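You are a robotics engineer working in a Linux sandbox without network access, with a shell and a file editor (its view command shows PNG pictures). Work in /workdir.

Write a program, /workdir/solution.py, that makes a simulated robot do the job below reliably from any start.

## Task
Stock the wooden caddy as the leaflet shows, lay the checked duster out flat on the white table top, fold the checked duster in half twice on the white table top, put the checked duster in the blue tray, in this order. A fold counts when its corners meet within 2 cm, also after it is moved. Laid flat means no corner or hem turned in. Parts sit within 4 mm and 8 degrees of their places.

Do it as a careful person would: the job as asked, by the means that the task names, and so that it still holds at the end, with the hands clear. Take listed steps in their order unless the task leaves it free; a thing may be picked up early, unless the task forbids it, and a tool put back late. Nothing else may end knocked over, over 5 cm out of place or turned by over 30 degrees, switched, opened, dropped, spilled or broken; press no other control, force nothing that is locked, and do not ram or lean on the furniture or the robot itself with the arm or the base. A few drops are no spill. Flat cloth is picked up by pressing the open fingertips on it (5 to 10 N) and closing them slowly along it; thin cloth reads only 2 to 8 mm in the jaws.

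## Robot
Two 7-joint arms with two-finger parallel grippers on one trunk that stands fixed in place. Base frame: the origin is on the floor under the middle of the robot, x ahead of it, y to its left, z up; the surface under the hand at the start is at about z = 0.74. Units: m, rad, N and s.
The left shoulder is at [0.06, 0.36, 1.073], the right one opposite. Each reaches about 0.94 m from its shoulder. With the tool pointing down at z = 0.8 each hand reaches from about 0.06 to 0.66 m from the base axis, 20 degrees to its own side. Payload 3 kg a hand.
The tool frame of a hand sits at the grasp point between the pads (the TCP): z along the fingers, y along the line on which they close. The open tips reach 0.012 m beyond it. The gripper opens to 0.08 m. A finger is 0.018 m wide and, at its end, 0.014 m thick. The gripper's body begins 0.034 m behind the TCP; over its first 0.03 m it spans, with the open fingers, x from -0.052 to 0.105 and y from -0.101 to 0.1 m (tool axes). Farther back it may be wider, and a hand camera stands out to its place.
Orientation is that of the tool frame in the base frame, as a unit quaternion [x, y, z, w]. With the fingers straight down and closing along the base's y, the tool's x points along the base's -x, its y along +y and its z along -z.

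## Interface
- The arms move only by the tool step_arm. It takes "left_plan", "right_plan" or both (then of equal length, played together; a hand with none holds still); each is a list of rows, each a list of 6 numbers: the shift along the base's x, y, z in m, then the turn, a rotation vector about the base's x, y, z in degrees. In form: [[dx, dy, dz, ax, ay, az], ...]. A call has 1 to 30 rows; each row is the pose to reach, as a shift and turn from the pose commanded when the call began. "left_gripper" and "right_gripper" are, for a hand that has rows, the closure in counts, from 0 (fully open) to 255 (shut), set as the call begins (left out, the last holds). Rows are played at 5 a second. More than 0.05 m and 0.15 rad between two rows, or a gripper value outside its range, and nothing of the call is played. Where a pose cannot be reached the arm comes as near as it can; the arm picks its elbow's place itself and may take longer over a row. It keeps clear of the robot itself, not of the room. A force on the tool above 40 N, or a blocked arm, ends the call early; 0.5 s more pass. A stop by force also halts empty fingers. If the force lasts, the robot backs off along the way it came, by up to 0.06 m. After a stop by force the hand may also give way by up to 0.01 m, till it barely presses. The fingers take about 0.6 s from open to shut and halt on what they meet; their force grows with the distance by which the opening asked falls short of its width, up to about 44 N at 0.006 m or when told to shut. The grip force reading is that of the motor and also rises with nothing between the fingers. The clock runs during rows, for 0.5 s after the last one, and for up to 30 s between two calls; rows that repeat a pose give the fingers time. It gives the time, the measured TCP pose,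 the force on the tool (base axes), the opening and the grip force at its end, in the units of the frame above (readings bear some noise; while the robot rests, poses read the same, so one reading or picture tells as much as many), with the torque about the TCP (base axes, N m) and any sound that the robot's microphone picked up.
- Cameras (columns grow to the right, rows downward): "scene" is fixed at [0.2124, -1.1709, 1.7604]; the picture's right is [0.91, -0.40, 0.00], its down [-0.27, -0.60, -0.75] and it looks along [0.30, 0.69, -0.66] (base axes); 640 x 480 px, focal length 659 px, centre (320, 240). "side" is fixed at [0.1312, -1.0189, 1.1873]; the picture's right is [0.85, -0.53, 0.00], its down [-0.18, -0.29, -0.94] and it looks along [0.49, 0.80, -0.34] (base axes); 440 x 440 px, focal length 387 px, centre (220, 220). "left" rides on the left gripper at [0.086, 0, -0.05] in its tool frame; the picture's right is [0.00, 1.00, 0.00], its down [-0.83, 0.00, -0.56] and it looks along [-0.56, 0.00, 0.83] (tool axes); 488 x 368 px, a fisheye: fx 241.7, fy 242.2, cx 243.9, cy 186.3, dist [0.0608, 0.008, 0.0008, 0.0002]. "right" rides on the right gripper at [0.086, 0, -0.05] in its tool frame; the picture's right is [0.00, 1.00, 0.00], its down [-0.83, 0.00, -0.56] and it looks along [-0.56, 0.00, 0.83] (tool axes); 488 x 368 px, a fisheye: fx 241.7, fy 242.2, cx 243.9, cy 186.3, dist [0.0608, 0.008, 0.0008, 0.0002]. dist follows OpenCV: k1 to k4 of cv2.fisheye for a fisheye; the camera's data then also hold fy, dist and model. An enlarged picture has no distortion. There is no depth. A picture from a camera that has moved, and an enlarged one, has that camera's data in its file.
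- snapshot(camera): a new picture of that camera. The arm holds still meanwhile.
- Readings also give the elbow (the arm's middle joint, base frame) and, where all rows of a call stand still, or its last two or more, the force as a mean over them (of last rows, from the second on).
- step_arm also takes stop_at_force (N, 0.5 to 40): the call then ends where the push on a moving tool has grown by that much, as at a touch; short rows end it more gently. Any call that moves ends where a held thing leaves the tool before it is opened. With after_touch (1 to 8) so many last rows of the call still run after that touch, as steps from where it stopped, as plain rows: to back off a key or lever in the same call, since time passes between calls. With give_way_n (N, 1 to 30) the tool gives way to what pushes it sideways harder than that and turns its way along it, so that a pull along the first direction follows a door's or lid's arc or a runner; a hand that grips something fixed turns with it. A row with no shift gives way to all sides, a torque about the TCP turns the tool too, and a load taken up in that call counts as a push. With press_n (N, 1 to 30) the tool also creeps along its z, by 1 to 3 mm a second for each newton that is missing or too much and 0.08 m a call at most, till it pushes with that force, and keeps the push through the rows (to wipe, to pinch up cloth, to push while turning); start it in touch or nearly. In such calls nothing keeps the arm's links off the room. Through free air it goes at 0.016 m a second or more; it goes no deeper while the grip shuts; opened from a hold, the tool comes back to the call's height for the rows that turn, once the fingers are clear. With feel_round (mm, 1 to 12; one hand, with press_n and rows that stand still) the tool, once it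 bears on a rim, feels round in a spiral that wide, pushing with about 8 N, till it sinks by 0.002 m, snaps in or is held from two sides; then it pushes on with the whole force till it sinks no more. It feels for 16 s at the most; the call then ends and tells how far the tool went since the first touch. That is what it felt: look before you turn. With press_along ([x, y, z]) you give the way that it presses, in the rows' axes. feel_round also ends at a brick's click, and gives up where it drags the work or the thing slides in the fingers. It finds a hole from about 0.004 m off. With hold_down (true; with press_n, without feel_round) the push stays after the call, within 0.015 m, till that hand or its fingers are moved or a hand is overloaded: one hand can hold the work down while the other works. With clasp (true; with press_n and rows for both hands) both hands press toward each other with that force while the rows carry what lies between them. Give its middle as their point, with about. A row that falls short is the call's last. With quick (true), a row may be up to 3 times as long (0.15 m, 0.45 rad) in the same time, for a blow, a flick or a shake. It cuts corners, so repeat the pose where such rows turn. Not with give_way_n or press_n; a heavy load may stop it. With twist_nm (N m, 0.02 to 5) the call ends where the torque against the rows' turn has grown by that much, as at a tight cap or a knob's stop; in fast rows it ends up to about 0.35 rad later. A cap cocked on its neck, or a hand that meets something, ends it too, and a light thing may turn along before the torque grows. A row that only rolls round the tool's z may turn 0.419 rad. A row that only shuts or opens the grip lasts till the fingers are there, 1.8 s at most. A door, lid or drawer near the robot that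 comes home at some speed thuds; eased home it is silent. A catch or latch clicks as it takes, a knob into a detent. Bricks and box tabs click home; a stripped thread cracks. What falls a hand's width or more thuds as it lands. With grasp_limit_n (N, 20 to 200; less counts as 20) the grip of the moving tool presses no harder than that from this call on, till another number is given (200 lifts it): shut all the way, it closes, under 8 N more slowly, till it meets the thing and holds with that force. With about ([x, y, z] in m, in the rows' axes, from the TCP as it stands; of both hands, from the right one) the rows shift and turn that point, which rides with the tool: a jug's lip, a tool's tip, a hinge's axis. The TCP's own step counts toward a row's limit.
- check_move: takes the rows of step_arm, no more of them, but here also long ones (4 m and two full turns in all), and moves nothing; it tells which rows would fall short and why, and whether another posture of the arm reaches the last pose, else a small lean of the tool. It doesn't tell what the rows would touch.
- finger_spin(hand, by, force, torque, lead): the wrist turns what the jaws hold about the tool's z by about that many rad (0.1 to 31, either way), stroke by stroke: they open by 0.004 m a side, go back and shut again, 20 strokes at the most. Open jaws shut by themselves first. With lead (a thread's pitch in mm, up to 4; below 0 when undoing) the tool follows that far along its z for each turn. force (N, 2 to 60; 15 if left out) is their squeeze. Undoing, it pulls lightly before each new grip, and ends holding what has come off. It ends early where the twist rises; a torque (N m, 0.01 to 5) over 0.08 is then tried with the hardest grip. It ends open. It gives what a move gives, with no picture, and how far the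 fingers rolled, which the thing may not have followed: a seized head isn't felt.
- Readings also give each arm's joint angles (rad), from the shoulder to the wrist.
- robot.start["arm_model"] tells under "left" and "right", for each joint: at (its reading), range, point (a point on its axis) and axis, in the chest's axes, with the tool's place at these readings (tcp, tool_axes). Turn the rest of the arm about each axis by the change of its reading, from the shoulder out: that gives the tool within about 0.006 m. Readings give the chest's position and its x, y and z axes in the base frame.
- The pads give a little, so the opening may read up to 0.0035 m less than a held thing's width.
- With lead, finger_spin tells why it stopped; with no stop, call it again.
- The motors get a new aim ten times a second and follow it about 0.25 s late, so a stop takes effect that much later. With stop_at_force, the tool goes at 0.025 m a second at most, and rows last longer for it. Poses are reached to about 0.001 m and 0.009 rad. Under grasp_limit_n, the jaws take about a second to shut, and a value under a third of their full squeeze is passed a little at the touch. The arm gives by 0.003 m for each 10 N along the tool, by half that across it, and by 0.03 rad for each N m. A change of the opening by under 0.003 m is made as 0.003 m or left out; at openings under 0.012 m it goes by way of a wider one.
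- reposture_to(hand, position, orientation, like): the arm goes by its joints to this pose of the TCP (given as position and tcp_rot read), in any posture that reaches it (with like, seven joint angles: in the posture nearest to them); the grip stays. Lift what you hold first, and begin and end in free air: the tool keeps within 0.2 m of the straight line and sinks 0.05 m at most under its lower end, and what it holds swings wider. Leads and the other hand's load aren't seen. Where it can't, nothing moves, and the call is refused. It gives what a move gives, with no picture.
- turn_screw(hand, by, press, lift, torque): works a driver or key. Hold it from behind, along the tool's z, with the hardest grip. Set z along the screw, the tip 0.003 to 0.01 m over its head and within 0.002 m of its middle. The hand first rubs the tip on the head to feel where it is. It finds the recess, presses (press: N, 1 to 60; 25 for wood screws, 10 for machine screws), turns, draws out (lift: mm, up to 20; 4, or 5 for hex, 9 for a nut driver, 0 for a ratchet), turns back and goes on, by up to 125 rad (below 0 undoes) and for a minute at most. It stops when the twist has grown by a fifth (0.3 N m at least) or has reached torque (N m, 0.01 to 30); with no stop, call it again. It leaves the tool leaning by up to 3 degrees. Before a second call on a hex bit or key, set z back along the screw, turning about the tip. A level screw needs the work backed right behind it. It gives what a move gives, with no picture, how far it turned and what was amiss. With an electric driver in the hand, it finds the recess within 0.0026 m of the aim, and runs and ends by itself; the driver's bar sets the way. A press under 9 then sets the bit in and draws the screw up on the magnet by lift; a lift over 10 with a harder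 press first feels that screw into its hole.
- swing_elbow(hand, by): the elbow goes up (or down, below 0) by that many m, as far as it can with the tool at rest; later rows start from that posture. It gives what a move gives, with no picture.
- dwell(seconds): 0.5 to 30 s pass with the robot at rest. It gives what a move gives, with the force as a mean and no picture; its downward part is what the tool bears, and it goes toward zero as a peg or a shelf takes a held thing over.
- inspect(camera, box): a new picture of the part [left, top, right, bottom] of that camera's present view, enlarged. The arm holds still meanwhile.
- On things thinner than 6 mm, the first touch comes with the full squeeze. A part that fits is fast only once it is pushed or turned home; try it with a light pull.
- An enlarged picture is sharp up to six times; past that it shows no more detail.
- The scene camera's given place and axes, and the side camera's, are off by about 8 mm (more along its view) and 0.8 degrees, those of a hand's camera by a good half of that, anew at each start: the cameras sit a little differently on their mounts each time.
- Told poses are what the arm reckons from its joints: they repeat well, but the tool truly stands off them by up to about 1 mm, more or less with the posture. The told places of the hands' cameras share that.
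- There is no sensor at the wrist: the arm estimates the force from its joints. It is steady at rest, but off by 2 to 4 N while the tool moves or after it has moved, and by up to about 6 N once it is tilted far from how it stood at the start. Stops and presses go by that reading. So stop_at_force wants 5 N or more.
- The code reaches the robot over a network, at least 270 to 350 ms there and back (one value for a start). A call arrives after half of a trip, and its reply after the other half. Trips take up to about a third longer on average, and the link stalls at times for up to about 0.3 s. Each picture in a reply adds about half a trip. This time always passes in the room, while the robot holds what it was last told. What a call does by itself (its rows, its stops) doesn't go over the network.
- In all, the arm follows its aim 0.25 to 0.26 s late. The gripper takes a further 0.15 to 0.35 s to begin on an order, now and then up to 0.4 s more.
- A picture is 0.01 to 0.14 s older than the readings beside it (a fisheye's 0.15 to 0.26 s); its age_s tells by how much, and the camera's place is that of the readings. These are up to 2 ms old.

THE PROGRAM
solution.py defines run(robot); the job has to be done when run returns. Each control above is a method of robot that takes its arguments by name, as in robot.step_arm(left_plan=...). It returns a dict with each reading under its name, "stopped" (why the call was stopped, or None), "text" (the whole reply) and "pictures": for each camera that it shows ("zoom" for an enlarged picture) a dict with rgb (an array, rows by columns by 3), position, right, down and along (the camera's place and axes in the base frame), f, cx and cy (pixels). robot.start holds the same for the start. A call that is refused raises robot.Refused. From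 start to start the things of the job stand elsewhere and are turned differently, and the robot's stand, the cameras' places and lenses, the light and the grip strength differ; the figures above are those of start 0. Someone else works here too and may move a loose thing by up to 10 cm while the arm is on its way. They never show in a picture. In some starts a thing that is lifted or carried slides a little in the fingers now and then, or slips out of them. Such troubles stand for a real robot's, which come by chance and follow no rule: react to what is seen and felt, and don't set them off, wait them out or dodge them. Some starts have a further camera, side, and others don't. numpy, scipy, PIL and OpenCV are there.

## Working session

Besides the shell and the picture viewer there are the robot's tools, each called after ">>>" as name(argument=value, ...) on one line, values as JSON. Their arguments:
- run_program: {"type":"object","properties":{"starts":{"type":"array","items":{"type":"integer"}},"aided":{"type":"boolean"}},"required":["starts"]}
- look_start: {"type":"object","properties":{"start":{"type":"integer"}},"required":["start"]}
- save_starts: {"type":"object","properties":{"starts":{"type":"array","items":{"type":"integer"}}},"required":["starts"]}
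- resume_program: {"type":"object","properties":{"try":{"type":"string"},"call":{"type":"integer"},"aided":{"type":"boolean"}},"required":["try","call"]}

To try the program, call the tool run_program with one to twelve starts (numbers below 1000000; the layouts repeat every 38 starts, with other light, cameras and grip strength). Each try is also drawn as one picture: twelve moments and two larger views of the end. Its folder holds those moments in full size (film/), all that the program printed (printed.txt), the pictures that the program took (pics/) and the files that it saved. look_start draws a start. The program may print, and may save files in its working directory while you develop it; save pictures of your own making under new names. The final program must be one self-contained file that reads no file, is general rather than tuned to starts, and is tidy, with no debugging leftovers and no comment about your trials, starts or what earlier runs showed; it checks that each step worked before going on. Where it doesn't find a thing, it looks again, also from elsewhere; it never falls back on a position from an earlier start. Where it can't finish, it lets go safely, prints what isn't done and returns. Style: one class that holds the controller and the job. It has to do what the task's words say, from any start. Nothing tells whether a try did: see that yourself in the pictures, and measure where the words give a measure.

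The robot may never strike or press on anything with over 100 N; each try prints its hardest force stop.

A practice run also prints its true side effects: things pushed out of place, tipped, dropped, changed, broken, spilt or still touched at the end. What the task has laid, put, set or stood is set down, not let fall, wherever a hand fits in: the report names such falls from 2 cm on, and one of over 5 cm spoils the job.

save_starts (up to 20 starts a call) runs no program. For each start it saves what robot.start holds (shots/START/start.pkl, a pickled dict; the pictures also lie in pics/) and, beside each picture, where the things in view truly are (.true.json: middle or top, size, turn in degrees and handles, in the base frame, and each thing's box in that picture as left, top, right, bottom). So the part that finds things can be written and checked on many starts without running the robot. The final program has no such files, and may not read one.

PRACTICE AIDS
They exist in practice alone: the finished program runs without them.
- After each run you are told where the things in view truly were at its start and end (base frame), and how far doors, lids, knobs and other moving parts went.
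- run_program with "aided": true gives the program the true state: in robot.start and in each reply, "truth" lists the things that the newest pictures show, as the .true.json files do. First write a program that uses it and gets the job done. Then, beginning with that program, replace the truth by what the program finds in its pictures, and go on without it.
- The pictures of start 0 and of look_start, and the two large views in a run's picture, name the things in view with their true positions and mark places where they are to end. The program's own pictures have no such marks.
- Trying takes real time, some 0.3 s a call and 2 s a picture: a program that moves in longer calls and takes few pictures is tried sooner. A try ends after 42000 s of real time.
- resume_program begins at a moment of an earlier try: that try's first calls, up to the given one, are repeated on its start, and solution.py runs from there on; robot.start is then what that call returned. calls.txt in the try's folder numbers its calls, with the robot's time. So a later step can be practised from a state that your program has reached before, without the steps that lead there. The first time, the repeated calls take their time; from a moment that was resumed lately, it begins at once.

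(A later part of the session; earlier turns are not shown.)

```bash
cd /workdir && ls && wc -l src/*.py dev/*.py && cat tools/build.sh && cat src/a_head.py src/b_geometry.py
```

```text
dev
pics
runs
shots
solution.py
src
src_060
src_074
src_078
src_080
start0
tools
view
    80 src/a_head.py
   565 src/b_geometry.py
   343 src/c_control.py
   248 src/d_see.py
   255 src/e_parts.py
   270 src/f_stock.py
    55 src/g_look.py
   186 src/h_cloth.py
   131 src/i_flat.py
   128 src/j_fold.py
    40 src/k_run.py
    85 dev/base.py
    22 dev/c1.py
    20 dev/c10.py
    31 dev/c11.py
    22 dev/c12.py
     9 dev/c13.py
     5 dev/c14.py
    11 dev/c15.py
    19 dev/c16.py
     9 dev/c17.py
    13 dev/c18.py
    16 dev/c19.py
    26 dev/c2.py
     7 dev/c20.py
    26 dev/c21.py
    15 dev/c22.py
     7 dev/c23.py
    19 dev/c3.py
    23 dev/c4.py
    25 dev/c5.py
    20 dev/c6.py
    22 dev/c7.py
    19 dev/c8.py
    19 dev/c9.py
    14 dev/cam.py
    12 dev/d1.py
    28 dev/d2.py
    29 dev/d3.py
    32 dev/d4.py
    12 dev/e1.py
    22 dev/e10.py
    21 dev/e11.py
    25 dev/e12.py
    18 dev/e2.py
    17 dev/e3.py
    21 dev/e4.py
    29 dev/e5.py
    15 dev/e6.py
    17 dev/e7.py
    21 dev/e8.py
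    16 dev/e9.py
    15 dev/f1.py
    17 dev/f2.py
    15 dev/f3.py
    22 dev/f4.py
    14 dev/f5.py
    33 dev/f6.py
    34 dev/f7.py
    61 dev/g0.py
     6 dev/g1.py
    13 dev/h.py
   109 dev/hook.py
    47 dev/kin.py
     5 dev/r1.py
    16 dev/r2.py
    11 dev/r3.py
    22 dev/r4.py
     1 dev/states.py
  3581 total
#!/bin/bash
cd /workdir; cat src/[a-y]_*.py "$@" > solution.py; python3 -c "import ast;ast.parse(open('solution.py').read())"
"""Stock the caddy, lay the duster flat, fold it twice and put it in the tray.

Lengths are in metres and angles in radians, in the base frame unless said
otherwise. A pose is a 4 x 4 matrix; a place on the table is (x, y, yaw).
"""
import itertools
from collections import namedtuple
from contextlib import suppress

import cv2
import numpy as np
from scipy import ndimage
from scipy.optimize import least_squares
from scipy.spatial.transform import Rotation

HANDS = ("left", "right")
OTHER = {"left": "right", "right": "left"}
SIDE = {"left": 1.0, "right": -1.0}
FULL_OPEN = 0.08
CAMERA_SEAT = np.array([0.086, 0.0, -0.05])
STAND_HALF = np.array([0.165, 0.51])
COLUMN_RADIUS = 0.1

TABLE_Z = 0.74
TABLE_HALF = np.array([0.352, 0.685])
WALL_GAP = 0.0
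TRAY_HALF = np.array([0.145, 0.1175])
TRAY_HEIGHT = 0.035
TRAY_FLOOR = 0.004
LEAFLET_HALF_WIDTH = 0.21
LEAFLET_HEIGHT = 0.265
LEAFLET_SETBACK = 0.096
LEAFLET_DEPTH = 0.193

HUES = {"red": 2, "amber": 32, "yellow": 49, "green": 141, "blue": 221}
BOARD_HALF = np.array([0.066, 0.126])
BOARD_Z = TABLE_Z + 0.018
PEG_RADIUS, PEG_Z, DISC_RADIUS = 0.005, TABLE_Z + 0.07, 0.026
HOLE_RADIUS, HOLE_Z, DOT_RADIUS, DOT_X = 0.0173, TABLE_Z + 0.006, 0.0063, -0.056
POST_RADIUS, POST_Z, POST_XY = 0.014, TABLE_Z + 0.08, (-0.031, -0.088)
CARRY_Z = POST_Z + 0.02
JAW_PLAY = 0.011
SPINS = np.radians(np.arange(0, 360, 10))

DUSTER_HALF = np.array([0.207, 0.157])
CHECK = 0.0356
HEM_STRIPE = 0.0055
HEAP_Z = TABLE_Z + 0.07
PINCH_Z = TABLE_Z + 0.014
THINNEST = 0.0012
SLIDE_SPAN, TIP_SPAN, FOLD_SPAN = 0.02, 0.042, 0.048
RETRY_SPANS = (TIP_SPAN, 0.07, 0.052, FULL_OPEN)
INSET = 0.031
NARROWEST = 0.16
LONGEST_HANG = 0.5
DRAG = 0.06
EDGE_GAP = 0.035
PRESS_REACH = 0.41
HOVER = 0.08
GIVE = 0.00055

# A round part: its radius, the radius of its bore, its height, its outer rims as (radius, height),
# how high over its foot it is gripped, and the height at which it enters its seat.
Shape = namedtuple("Shape", "name radius bore height rims grip mouth")
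SPOOL = Shape("spool", 0.022, 0.0058, 0.044, ((0.022, 0.0), (0.022, 0.044)), 0.033, PEG_Z)
POT = Shape("pot", 0.018, 0.0, 0.048, ((0.016, 0.002), (0.018, 0.039), (0.018, 0.048)), 0.041, BOARD_Z)
ROLL = Shape("tape roll", 0.027, 0.017, 0.019, ((0.027, 0.0), (0.027, 0.019)), 0.02, POST_Z)

# A part: where its foot is and which way its axis points. The leaflet's steps give that in the caddy's frame.
Part = namedtuple("Part", "colour shape spot axis", defaults=[(0.0, 0.0, 1.0)])
STOCK = (Part("green", SPOOL, (0.036, -0.093, BOARD_Z)), Part("yellow", SPOOL, (0.036, -0.031, BOARD_Z)),
         Part("red", SPOOL, (0.036, 0.031, BOARD_Z)), Part("white", SPOOL, (0.036, 0.093, BOARD_Z)),
         Part("yellow", POT, (-0.028, -0.019, HOLE_Z)), Part("red", POT, (-0.028, 0.037, HOLE_Z)),
         Part("blue", POT, (-0.028, 0.093, HOLE_Z)),
         *(Part("amber", ROLL, (*POST_XY, BOARD_Z + below * ROLL.height)) for below in range(3)))

# A way to take cloth: how much it promises, the two spots to pinch, how far it will hang, and whether nearly open.
Hold = namedtuple("Hold", "merit spots hang opened")


def unit(vector):
    """The vector (or each vector of an array) scaled to length one."""
    vector = np.asarray(vector, float)
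    return vector / np.maximum(np.linalg.norm(vector, axis=-1, keepdims=True), 1e-12)


def length(vector):
    """The length of a vector, or of each vector of an array."""
    return np.linalg.norm(vector, axis=-1)


def heading(angle):
    """The level unit vector of a yaw angle."""
    return np.stack([np.cos(angle), np.sin(angle)], -1)


def bearing(vector):
    """The yaw angle of a level vector."""
    vector = np.asarray(vector)
    return np.arctan2(vector[..., 1], vector[..., 0])


def leftward(vector):
    """A level vector turned by a quarter turn to the left."""
    return np.stack([-vector[..., 1], vector[..., 0]], -1)


def wrap(angle):
    """The angle brought into -pi to pi."""
    return (angle + np.pi) % (2 * np.pi) - np.pi


def at_height(xy, z):
    """Level points with a height added."""
    xy = np.asarray(xy, float)[..., :2]
    return np.concatenate([xy, np.broadcast_to(z, xy.shape[:-1])[..., None]], -1)


def to_base(place, points):
    """Points given in the frame of a place (or of many places), in the base frame."""
    place, points = np.asarray(place, float), np.asarray(points, float)
    ahead = heading(place[..., 2])
    xy = place[..., :2] + points[..., :1] * ahead + points[..., 1:2] * leftward(ahead)
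    return xy if points.shape[-1] == 2 else at_height(xy, points[..., 2])


def to_local(place, points):
    """Level points of the base frame, in the frame of a place."""
    place = np.asarray(place, float)
    offset, ahead = np.asarray(points)[..., :2] - place[..., :2], heading(place[..., 2])
    return np.stack([(offset * ahead).sum(-1), (offset * leftward(ahead)).sum(-1)], -1)


def within(place, half, points):
    """Which points lie over the rectangle of these half sides at a place."""
    return (np.abs(to_local(place, points)) < half).all(-1)


def rigid(rotation, position):
    """The pose with this rotation matrix and position."""
    result = np.eye(4)
    result[:3, :3], result[:3, 3] = rotation, position
    return result


def upright(position, yaw=0.0):
    """The pose at a position that is only turned about the vertical."""
    return rigid(Rotation.from_rotvec([0.0, 0.0, yaw]).as_matrix(), position)


def transform(frame, points):
    """Points carried along by a pose."""
    return np.asarray(points) @ frame[:3, :3].T + frame[:3, 3]


def tool_pose(position, yaw=0.0, lean=(0.0, 0.0)):
    """A hand with its fingers down, its camera facing yaw and its jaws closing across that.

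    lean is a level vector: the fingers point that way, tilted by its length.
    """
    tilt = Rotation.from_rotvec([lean[1], -lean[0], 0.0]) * Rotation.from_rotvec([0.0, 0.0, yaw])
    return rigid(tilt.as_matrix() @ np.diag([-1.0, 1.0, -1.0]), position)


def camera_pose(eye, yaw, lean):
    """The tool pose, turned as in tool_pose, that has the hand's camera at eye."""
    pose = tool_pose(eye, yaw, lean)
    return rigid(pose[:3, :3], transform(pose, -CAMERA_SEAT))


def shifted(pose, up=0.0, level=(0.0, 0.0)):
    """The pose moved upward and along a level vector."""
    return rigid(pose[:3, :3], pose[:3, 3] + [level[0], level[1], up])


def turn_between(first, second):
    """The rotation vectors that take the first poses' axes to the second's."""
    change = second[..., :3, :3] @ np.swapaxes(first[..., :3, :3], -1, -2)
    return Rotation.from_matrix(change.reshape(-1, 3, 3)).as_rotvec().reshape(change.shape[:-1])


def subdivide(paths, step, swing):
    """Paths (per hand: alternatives x waypoints) cut into short moves that keep in step."""
    pieces = {hand: [path[:, :1]] for hand, path in paths.items()}
    for k in range(1, next(iter(paths.values())).shape[1]):
        legs = {hand: (path[:, k, :3, 3] - path[:, k - 1, :3, 3], turn_between(path[:, k - 1], path[:, k]))
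                for hand, path in paths.items()}
        count = 1 + int(max(max(length(shift).max() / step, length(turn).max() / swing)
                            for shift, turn in legs.values()))
        for hand, (shift, turn) in legs.items():
            for share in np.arange(1, count + 1) / count:
                poses = paths[hand][:, k - 1].copy()
                poses[:, :3, :3] = Rotation.from_rotvec(share * turn).as_matrix() @ poses[:, :3, :3]
                poses[:, :3, 3] += share * shift
                pieces[hand].append(poses[:, None])
    return {hand: np.concatenate(poses, 1) for hand, poses in pieces.items()}


def block(place, half, top, radius=0.0):
    """An obstacle: a box with rounded upright edges that stands on the floor."""
    return np.array([*place, *half, radius, top], float)


def side_gap(obstacle, points):
    """The level distance of points from an obstacle, below zero inside it."""
    beyond = np.abs(to_local(obstacle[:3], points)) - obstacle[3:5]
    return length(np.maximum(beyond, 0)) + np.minimum(beyond.max(-1), 0) - obstacle[5]


def gap(obstacles, points):
    """The distance of points from the nearest obstacle, below zero inside one."""
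    least = np.full(points.shape[:-1], 1.0)
    for obstacle in obstacles:
        near = points[..., 2] < obstacle[6] + 0.12
        aside, above = side_gap(obstacle, points[near]), points[near][:, 2] - obstacle[6]
        distance = np.hypot(np.maximum(aside, 0), np.maximum(above, 0)) + np.minimum(np.maximum(aside, above), 0)
        least[near] = np.minimum(least[near], distance)
    return least


def rectangle(half):
    """The corners of a rectangle about the origin, anticlockwise."""
    return np.array([[1, 1], [-1, 1], [-1, -1], [1, -1]]) * np.asarray(half, float)


def along_sides(corners, count=24):
    """Points spread over the sides of a polygon: the first of each side, then the second, and so on."""
    return np.concatenate(np.linspace(corners, np.roll(corners, -1, 0), count))


def grid(*axes):
    """All combinations of the values on the axes, one a row."""
    return np.stack(np.meshgrid(*axes, indexing="ij"), -1).reshape(-1, len(axes))


def project(view, points):
    """The pixels at which a view shows points."""
    local = (np.asarray(points) - view["frame"][:3, 3]) @ view["frame"][:3, :3]
    if view["dist"] is None:
        scale = 1 / np.maximum(local[..., 2], 1e-4)
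    else:
        radius = np.maximum(np.hypot(local[..., 0], local[..., 1]), 1e-9)
        angle = np.arctan2(radius, local[..., 2])
        scale = angle * np.polyval([*view["dist"][::-1], 1.0], angle ** 2) / radius
    return view["centre"] + view["focal"] * local[..., :2] * scale[..., None]


def sight_lines(view, pixels):
    """The directions in which a view's pixels look."""
    flat = (np.asarray(pixels, float) - view["centre"]) / view["focal"]
    if view["dist"] is None:
        local = unit(at_height(flat, 1.0))
    else:
        angles = np.linspace(0, 1.6, 800)
        angle = np.interp(length(flat), angles * np.polyval([*view["dist"][::-1], 1.0], angles ** 2), angles)
        local = at_height(unit(flat) * np.sin(angle)[..., None], np.cos(angle))
    return local @ view["frame"][:3, :3].T


def ground(view):
    """Where the sight line of each pixel of a view meets the plane of the table."""
    rows, columns = view["image"].shape[:2]
    lines = sight_lines(view, np.stack(np.meshgrid(np.arange(columns), np.arange(rows)), -1))
    eye = view["frame"][:3, 3]
    return eye + lines * (TABLE_Z - eye[2]) / np.minimum(lines[..., 2:], -0.01)


def sample(view, points, image=None):
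    """What a view (or an image made of it) shows at points; NaN where they are hidden."""
    image = view["image"] if image is None else image
    pixels = project(view, points).astype(np.float32)
    count = pixels.size // 2
    rows = np.resize(pixels, (count // 1024 + 1, 1024, 2))
    values = cv2.remap(image, rows, None, cv2.INTER_LINEAR, borderValue=(np.nan,) * 4)
    return values.reshape(-1, *image.shape[2:])[:count].reshape(*pixels.shape[:-1], *image.shape[2:])


def level_grid(centre, reach, step, z):
    """A square raster of points about a centre; columns run along x and rows along y."""
    ticks = np.arange(-round(reach / step), round(reach / step) + 1) * step
    return at_height(np.stack(np.meshgrid(ticks, ticks), -1) + np.asarray(centre)[:2], z)


def lightness(image):
    """High on the table and on most things on it, low on the green walls and the dark floor."""
    red, green, blue = np.moveaxis(np.log(image + 8), -1, 0)
    return np.maximum(red, blue) - 5 * np.clip(np.minimum(green - red, 3 * (green - blue)), 0, 0.2)


def blueness(image):
    """High on what is blue."""
    return 2 * np.clip(np.log((image[..., 2] + 8) / (image[..., :2].max(-1) + 8)), 0, 0.5)


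def tint(image, colour):
    """From 0 to 1: how clearly each pixel has a colour. White stands for any light grey."""
    hue, saturation, value = np.moveaxis(cv2.cvtColor(np.nan_to_num(image), cv2.COLOR_RGB2HSV), -1, 0)
    if colour == "white":
        share = np.clip((0.25 - saturation) / 0.1, 0, 1) * np.clip((value - 70) / 40, 0, 1)
    else:
        least = 0.25 if colour == "amber" else 0.35
        off = np.abs((hue - HUES[colour] + 180) % 360 - 180)
        share = np.clip((saturation - least) / 0.15, 0, 1) * np.clip((11 - off) / 4, 0, 1) * (value > 25)
    return np.where(np.isfinite(image[..., 0]), share, np.nan).astype(np.float32)


def redness(image):
    """High on what is red or pink, as three in four of the duster's checks are; about zero on the table."""
    red, green, blue = np.moveaxis(np.log(image + 8), -1, 0)
    return red - green - np.abs(green - blue)


def reddish(image):
    """From 0 to 1: how clearly each pixel is red or pink, as three in four of the duster's checks are."""
    red, green, blue = np.moveaxis(np.log(image + 8), -1, 0)
    return np.clip((red - green - 1.5 * np.abs(green - blue) - 0.05) / 0.08, 0, 1)


def disc(radius):
    """A round brush of a radius in pixels."""
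    return cv2.getStructuringElement(cv2.MORPH_ELLIPSE, (2 * radius + 1,) * 2)


def largest_patch(mask, reach):
    """The rows and columns of the border of a mask's largest patch, gaps of a reach (in pixels) closed."""
    borders, _ = cv2.findContours(cv2.morphologyEx(mask, cv2.MORPH_CLOSE, disc(reach)), cv2.RETR_EXTERNAL,
                                  cv2.CHAIN_APPROX_NONE)
    return tuple(max(borders, key=cv2.contourArea, default=np.zeros((0, 1, 2), int))[::-1, 0, ::-1].T)
< truncated lines 415-450 >
...um_filter1d(angles, 51, mode="wrap")) & (angles < 2.35)):
        sides = [line_through(outline[(k + way * np.arange(9, 42)) % len(outline)]) for way in (1, -1)]
        corner, cosine = crossing(*sides), sides[0][1] @ sides[1][1]
        if abs(cosine) < 0.4 and length(corner - outline[k]) < 0.02:
            tips.append([*corner, bearing(-sides[0][1] - sides[1][1]), np.arccos(cosine)])
        else:
            tips.append([*outline[k], bearing(-ahead[k] - behind[k]), angles[k]])
    return np.reshape(tips, (-1, 4))


def hem_marks(view, outline):
    """Along an outline: about 1 on a red hem, -1 on a cream one, and unsteady on a fold.

    The first stripe runs along every hem at the same distance from it.
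    """
    ways = ndimage.uniform_filter1d(np.roll(outline, -9, 0) - np.roll(outline, 9, 0), 9, axis=0, mode="wrap")
    places = np.c_[ndimage.uniform_filter1d(outline, 17, axis=0, mode="wrap"), bearing(ways)]
    patch = CHECK * grid(np.arange(-3.5, 4) / 8, np.arange(1, 13) / 12)
    points = at_height(to_base(places[:, None], patch), TABLE_Z + 0.004)
    tones = np.nan_to_num(sample(view, points, redness(view["image"])))
    return (tones * np.cos(2 * np.pi * (patch[:, 1] - HEM_STRIPE) / CHECK)).mean(1) / (0.45 * tones.std() + 1e-6)


def stripes_along(view, start, end):
    """The duster's stripes about a line, as a complex number.

    Its size, up to about 1, tells how well they run along the line, and its angle where a red one lies to the left.
    """
    offsets = CHECK * np.arange(-7.5, 8) / 8
    points = np.linspace(start, end, 40) + offsets[:, None, None] * unit(leftward(end - start))
    tones = np.nan_to_num(redness(sample(view, at_height(points, TABLE_Z + 0.004))))
    return (tones.mean(1) * np.exp(2j * np.pi * offsets / CHECK)).mean() / (0.45 * tones.std() + 1e-6)


def stripe_border(view, spot, way):
    """The point beside a spot that lies on the nearest border between two stripes that run a way."""
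    phase = np.angle(-stripes_along(view, spot, spot + CHECK * way) ** 2)
    return spot + leftward(way) * CHECK * phase / (4 * np.pi)


def hems_of(outline, marks):
    """The stretches of hem in an outline: their points, and at which of their two ends they meet another squarely."""
    kinds = np.round(ndimage.median_filter(marks, 21, mode="wrap")).clip(-1, 1)
    square, cut = np.zeros(len(outline), bool), 0
    for tip in tips_of(outline):
        cut = length(outline - tip[:2]).argmin()
        sides = (cut + np.outer([1, -1], np.arange(30))) % len(outline)
        kinds[sides[:, :15]], kinds[cut] = kinds[sides[:, 15:16]], 0
        square[sides[:, 1]] = abs(tip[3] - np.pi / 2) < 0.45 and np.abs(marks[sides[:, 14:]].mean(1)).min() > 0.55
    runs = [list(run) for kind, run in itertools.groupby(np.roll(np.arange(len(outline)), -cut), kinds.item) if kind]
    return [(outline[run], square[[run[0], run[-1]]]) for run in runs]


def share_open(outline):
    """The share of the whole duster that an outline takes in."""
    return cv2.contourArea(np.float32(outline)) / np.prod(2 * DUSTER_HALF)


def holds_of(view, outline, marks, table):
    """Ways to take cloth with two hands, so that it hangs more open: by a hem, the more of it the better, or by tips."""
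    holds = []
    opened = share_open(outline) > 0.7 and within(table, TABLE_HALF + 0.002, outline).mean() > 0.9
    for points, square in hems_of(outline, marks):
        run = length(np.diff(points[::5], axis=0)).sum() + 0.014
        overhangs = ~within(table, TABLE_HALF - 0.008, points[[0, -1]])
        whole, square = np.abs(run - 2 * DUSTER_HALF).min() < 0.018 or overhangs.sum() == 1, square | (overhangs > overhangs[::-1])
        merit, square = 0.3 + 2.5 * run + 0.6 * square.sum() + 0.5 * whole, square & (whole or not square.all())
        spare = length(points[0] - points[-1]) - NARROWEST - INSET * square.sum()
        insets = np.where(square, INSET, min(spare / max(2 - square.sum(), 1), 0.055))
        if spare > 0 and insets.min() > 0.006 and not overhangs.all():
            ends = [way[int(inset / 0.002) - 2:][:16] for way, inset in zip((points, points[::-1]), insets)]
            spots = [end[0] + side * INSET * unit(leftward(end[-1] - end[0])) for end, side in zip(ends, (1, -1))]
            hang = np.interp(run, [0.3, 0.33, 0.34, 0.4], [0.365, 0.365, 0.29, 0.265])
            holds.append(Hold(merit, np.array(spots), hang, opened and run > 0.295))
    for pair in itertools.combinations(tips_of(outline), 2):
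        spots = np.array([to_base(tip[:3], [-0.04, 0.0]) for tip in pair])
        aside = (outline - pair[0][:2]) @ unit(leftward(pair[1] - pair[0]))
        span, overlap = length(spots[0] - spots[1]), min(aside.max(), -aside.min())
        if span > NARROWEST + overlap:
            weave = max(abs(stripes_along(view, *np.linspace(pair[0][:2], end, 7)[[1, -2]]))
                        for end in pair[1][:2] + np.outer([-0.05, 0.0, 0.05], leftward(pair[1] - pair[0])))
            merit = 1.25 + span - 0.2 * (pair[0][3] + pair[1][3]) - 2.5 * overlap + 0.7 * weave
            holds.append(Hold(merit, spots, np.interp(span, [0.27, 0.3, 0.42], [0.36, 0.28, 0.25]), False))
    return holds


def sheet_fit(outline, half):
    """The place at which a rectangle of these half sides covers an outline and runs along most of it."""
    def rate(places, step):
        beyond = (np.abs(to_local(places[:, None], outline[::4])) - half).max(-1) / (step + 0.004)
        return np.exp(-beyond ** 2) - (beyond > 1)

    offsets = np.linspace(-0.05, 0.05, 11)
    places = grid(offsets, offsets, np.arange(0, np.pi, 0.05)) + [*(outline.min(0) + outline.max(0)) / 2, 0]
    return best_place(rate, places, 0.01, 0.001, length(half))[0]


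def corners_of(outline, half):
    """The corners, anticlockwise, at which the four sides of a sheet meet; its first side spans half[0] twice."""
    outline = hull_line(outline)
    local = to_local(sheet_fit(outline, half), outline)
    local = (local - local.min(0)) / np.ptp(local, axis=0) - 0.5
    sides = [line_through(outline[(local @ way > 0) & (np.abs(local @ leftward(way)) < 0.8 * (local @ way))])
             for way in heading(np.arange(4) * np.pi / 2)]
    return np.array([crossing(sides[k], sides[k - 3]) for k in range(4)])


def lies_flat(outline, marks, slack):
    """Whether an outline is four whole, straight hems with their corners, give or take slack."""
    corners = corners_of(outline, DUSTER_HALF)
    excess = length(corners - np.roll(corners, -1, 0)) - np.tile(2 * DUSTER_HALF, 2)
    ways = outline - along_sides(corners, 14)[:, None]
    misses, marks = length(ways).min(1), marks[length(ways).argmin(1)].reshape(-1, 4)[1:-1]
    print("  lies", np.round(np.r_[excess, misses[:4].max(), misses[4:-4].max()] * 1000), marks.mean(0).round(2))
    return (np.abs(excess - 0.002).max() < 0.012 + slack and misses.max() < 0.012 + slack / 4
            and (marks.mean(0)[:2] * marks.mean(0)[2:]).max() < -0.4)


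def tracks_of(grip, rows):
    """Each hand's rows of x, y, yaw and z, as a grip (each hand's place in it) goes along rows."""
    return {hand: np.c_[to_base(rows[:, :3], place[:2]), rows[:, 2] + place[2], rows[:, 3]]
            for hand, place in grip.items()}


def ring_mean(image, inner, outer):
    """At each pixel, the mean of an image between two radii (in pixels)."""
    distance = length(level_grid((0, 0), outer + 1, 1, 0))
    ring = np.clip(np.minimum(outer - distance, distance - inner) + 0.5, 0, 1)
    return cv2.filter2D(image, -1, ring / ring.sum())


def circle(centre, radius, count=40):
    """Points on a level circle."""
    return np.asarray(centre) + at_height(radius * heading(np.linspace(0, 2 * np.pi, count, endpoint=False)), 0.0)


def rim(centre, radius, count=40):
    """Short strokes (pairs of points) along a level circle."""
    points = circle(centre, radius, count)
    return np.stack([points, points + 0.01 * at_height(leftward(points - centre), 0.0)], 1)


def pose_of(part):
    """The pose of a part (or of many), with z along its axis and y level."""
    axis = unit(part.axis)
    across = at_height(leftward(heading(bearing(axis))), 0.0)
    pose = np.tile(np.eye(4), (*axis.shape[:-1], 1, 1))
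    pose[..., :3, :] = np.stack([np.cross(across, axis), across, axis, part.spot], -1)
    return pose


def middle_of(part):
    """The middle of a part."""
    return part.spot + unit(part.axis) * part.shape.height / 2


def flipped(part):
    """A part turned end over end."""
    return part._replace(spot=2 * middle_of(part) - part.spot, axis=-unit(part.axis))


def stands(part):
    """Whether a part stands upright on the table."""
    return part.axis[2] > 0.99 and part.spot[2] < TABLE_Z + 0.002


def hull_of(part, margin=0.003):
    """Points that span a part (or each of many)."""
    points = np.vstack([circle([0, 0, up + np.sign(up - 0.01) * margin], radius + margin, 24)
                        for radius, up in part.shape.rims])
    pose = pose_of(part)
    return points @ np.swapaxes(pose[..., :3, :3], -1, -2) + pose[..., None, :3, 3]


def block_of(part):
    """A part as an obstacle."""
    rise, level, (_, radius, _, height, *_) = abs(part.axis[2]), length(part.axis[:2]), part.shape
    return block([*middle_of(part)[:2], bearing(part.axis)], (level * height / 2, (1 - rise) * radius),
                 middle_of(part)[2] + rise * height / 2 + level * radius, rise * radius)


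def hull_of_block(obstacle, margin=0.003):
    """Points that span what stands of an obstacle above the table."""
    rounded = circle([0, 0, 0], obstacle[5] + margin, 12)[:, :2]
    outline = to_base(obstacle[:3], np.concatenate(along_sides(rectangle(obstacle[3:5]), 6)[:, None] + rounded))
    return np.vstack([at_height(outline, TABLE_Z), at_height(outline, obstacle[6] + margin)])


def covered(view, hulls):
    """The pixels of a view that convex bodies, each given by points, take up."""
    mask = np.zeros(view["image"].shape[:2], np.uint8)
    for points in hulls:
        pixels = np.clip(np.round(project(view, points)), -5000, 5000).astype(np.int32)
        cv2.fillConvexPoly(mask, cv2.convexHull(pixels), 1)
    return mask > 0


def outline_match(views, silhouettes, parts):
    """Up to 1 for each of many parts: how well its outlines fill the silhouettes of views."""
    total, hulls = np.zeros(len(parts.spot)), hull_of(parts, 0.0)
    for view, layer in zip(views, silhouettes):
        for k, outline in enumerate(np.int32(4 * project(view, hulls) - 6)):
            mask = cv2.fillConvexPoly(np.zeros(layer.shape, np.uint8), cv2.convexHull(outline), 1, shift=4)
            total[k] += layer[mask > 0].sum()
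    return total / max(sum(layer[layer > 0].sum() for layer in silhouettes), 1)


def edge_ways(image):
    """At each pixel, a vector at twice the angle of the edges about it, and as long (up to 1) as they are clear."""
    down, right = np.gradient(cv2.GaussianBlur(np.log(image.mean(-1) + 20), (0, 0), 2))
    down, right = (slope - cv2.GaussianBlur(slope, (0, 0), 6) for slope in (down, right))
    sums = cv2.GaussianBlur(np.dstack([down ** 2 - right ** 2, -2 * down * right, down ** 2 + right ** 2]), (0, 0), 2)
    return np.nan_to_num(sums[..., :2] / (sums[..., 2:] + 2e-5))


def ridge_match(views, ways, spools):
    """Up to 1 for each of many spools: how well its ridges, rims and bore run along the edges of views."""
    strokes = np.vstack([rim([0, 0, up], SPOOL.radius - 0.002, 20) for up in np.linspace(0.003, 0.041, 7)])
    normals = at_height(unit(strokes[:, 0, :2]), 0.0)
    for up, radius in itertools.product((0.0, SPOOL.height), (SPOOL.radius, SPOOL.bore)):
        strokes = np.vstack([strokes, rim([0, 0, up], radius, 20)])
        normals = np.vstack([normals, np.tile([0.0, 0.0, np.sign(up - 0.01)], (20, 1))])
    pose, total, weight = pose_of(spools), 0.0, 0.0
    strokes = np.einsum("nij,mkj->nmki", pose[:, :3, :3], strokes) + pose[:, None, None, :3, 3]
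    normals = np.einsum("nij,mj->nmi", pose[:, :3, :3], normals)
    for view, layer in zip(views, ways):
        facing = np.clip(3 * (unit(view["frame"][:3, 3] - strokes[:, :, 0]) * normals).sum(-1), 0, 1)
        doubled = heading(2 * bearing(np.diff(project(view, strokes), axis=2)[:, :, 0]))
        total += (facing * np.nansum(sample(view, strokes[:, :, 0], layer) * doubled, -1)).sum(1)
        weight += facing.sum(1)
    return total / weight


def best_place(rate, places, step, finest, size):
    """Search from places, about step apart, for the one that rate(places, step) likes best.

    rate gives a row of marks for each place. Gives the place and its marks.
    """
    while True:
        marks = rate(places, step)
        order = np.argsort(-marks.sum(1))
        if step < finest:
            return places[order[0]], marks[order[0]]
        step /= 1.6
        nearby = grid(*[np.linspace(-step, step, 4)] * 3) / [1, 1, size]
        places = (places[order[:16], None] + nearby).reshape(-1, 3)


def fit_edges(view, strokes, pose, freedom, reaches=(6, 4, 2.5, 2)):
    """Move a body till its edges, given as strokes in its own frame, lie on those of a view.

    freedom tells how far it may shift along and turn about its own axes; reaches are in pixels.
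    Gives its pose and the share of the strokes in sight that lie on an edge.
    """
    image, free = view["image"] - 0.55 * view["image"].mean(-1, keepdims=True), np.flatnonzero(freedom)

    def posed(amounts):
        change = np.zeros(6)
        change[free] = amounts * np.asarray(freedom)[free]
        return pose @ rigid(Rotation.from_rotvec(change[3:]).as_matrix(), change[:3])

    def misses(amounts, points, edges, normals):
        return np.r_[((project(view, transform(posed(amounts), points)) - edges) * normals).sum(1), 0.3 * amounts]

    amounts = np.zeros(len(free))
    for reach in reaches:
        pixels, ticks = project(view, transform(posed(amounts), strokes)), np.arange(-reach, reach + 0.1, 0.25)
        normals = unit(leftward(pixels[:, 1] - pixels[:, 0]))
        ahead, behind = (cv2.remap(image, np.float32(pixels[:, :1] + (ticks + way)[:, None] * normals[:, None]),
                                   None, cv2.INTER_LINEAR, borderValue=(np.nan,) * 4) for way in (1.0, -1.0))
        steps = length(ahead - behind)
        seen, steps = np.isfinite(steps).all(1), np.nan_to_num(steps)
        peaks = ticks[steps.argmax(1)]
        weights = np.maximum(steps - 0.7 * steps.max(1, keepdims=True), 0) * (np.abs(ticks - peaks[:, None]) < 1.6)
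        edges = pixels[:, 0] + (weights @ ticks / (weights.sum(1) + 1e-9))[:, None] * normals
        clear = seen & (steps.max(1) > 3.5) & (np.abs(peaks) < reach)
        best = least_squares(misses, amounts, args=(strokes[clear, 0], edges[clear], normals[clear]),
                             loss="cauchy", f_scale=reach / 8, max_nfev=20)
        amounts = best.x
    return posed(amounts), (np.abs(best.fun[:clear.sum()]) < 0.7).sum() / max(seen.sum(), 0.3 * len(strokes))
```

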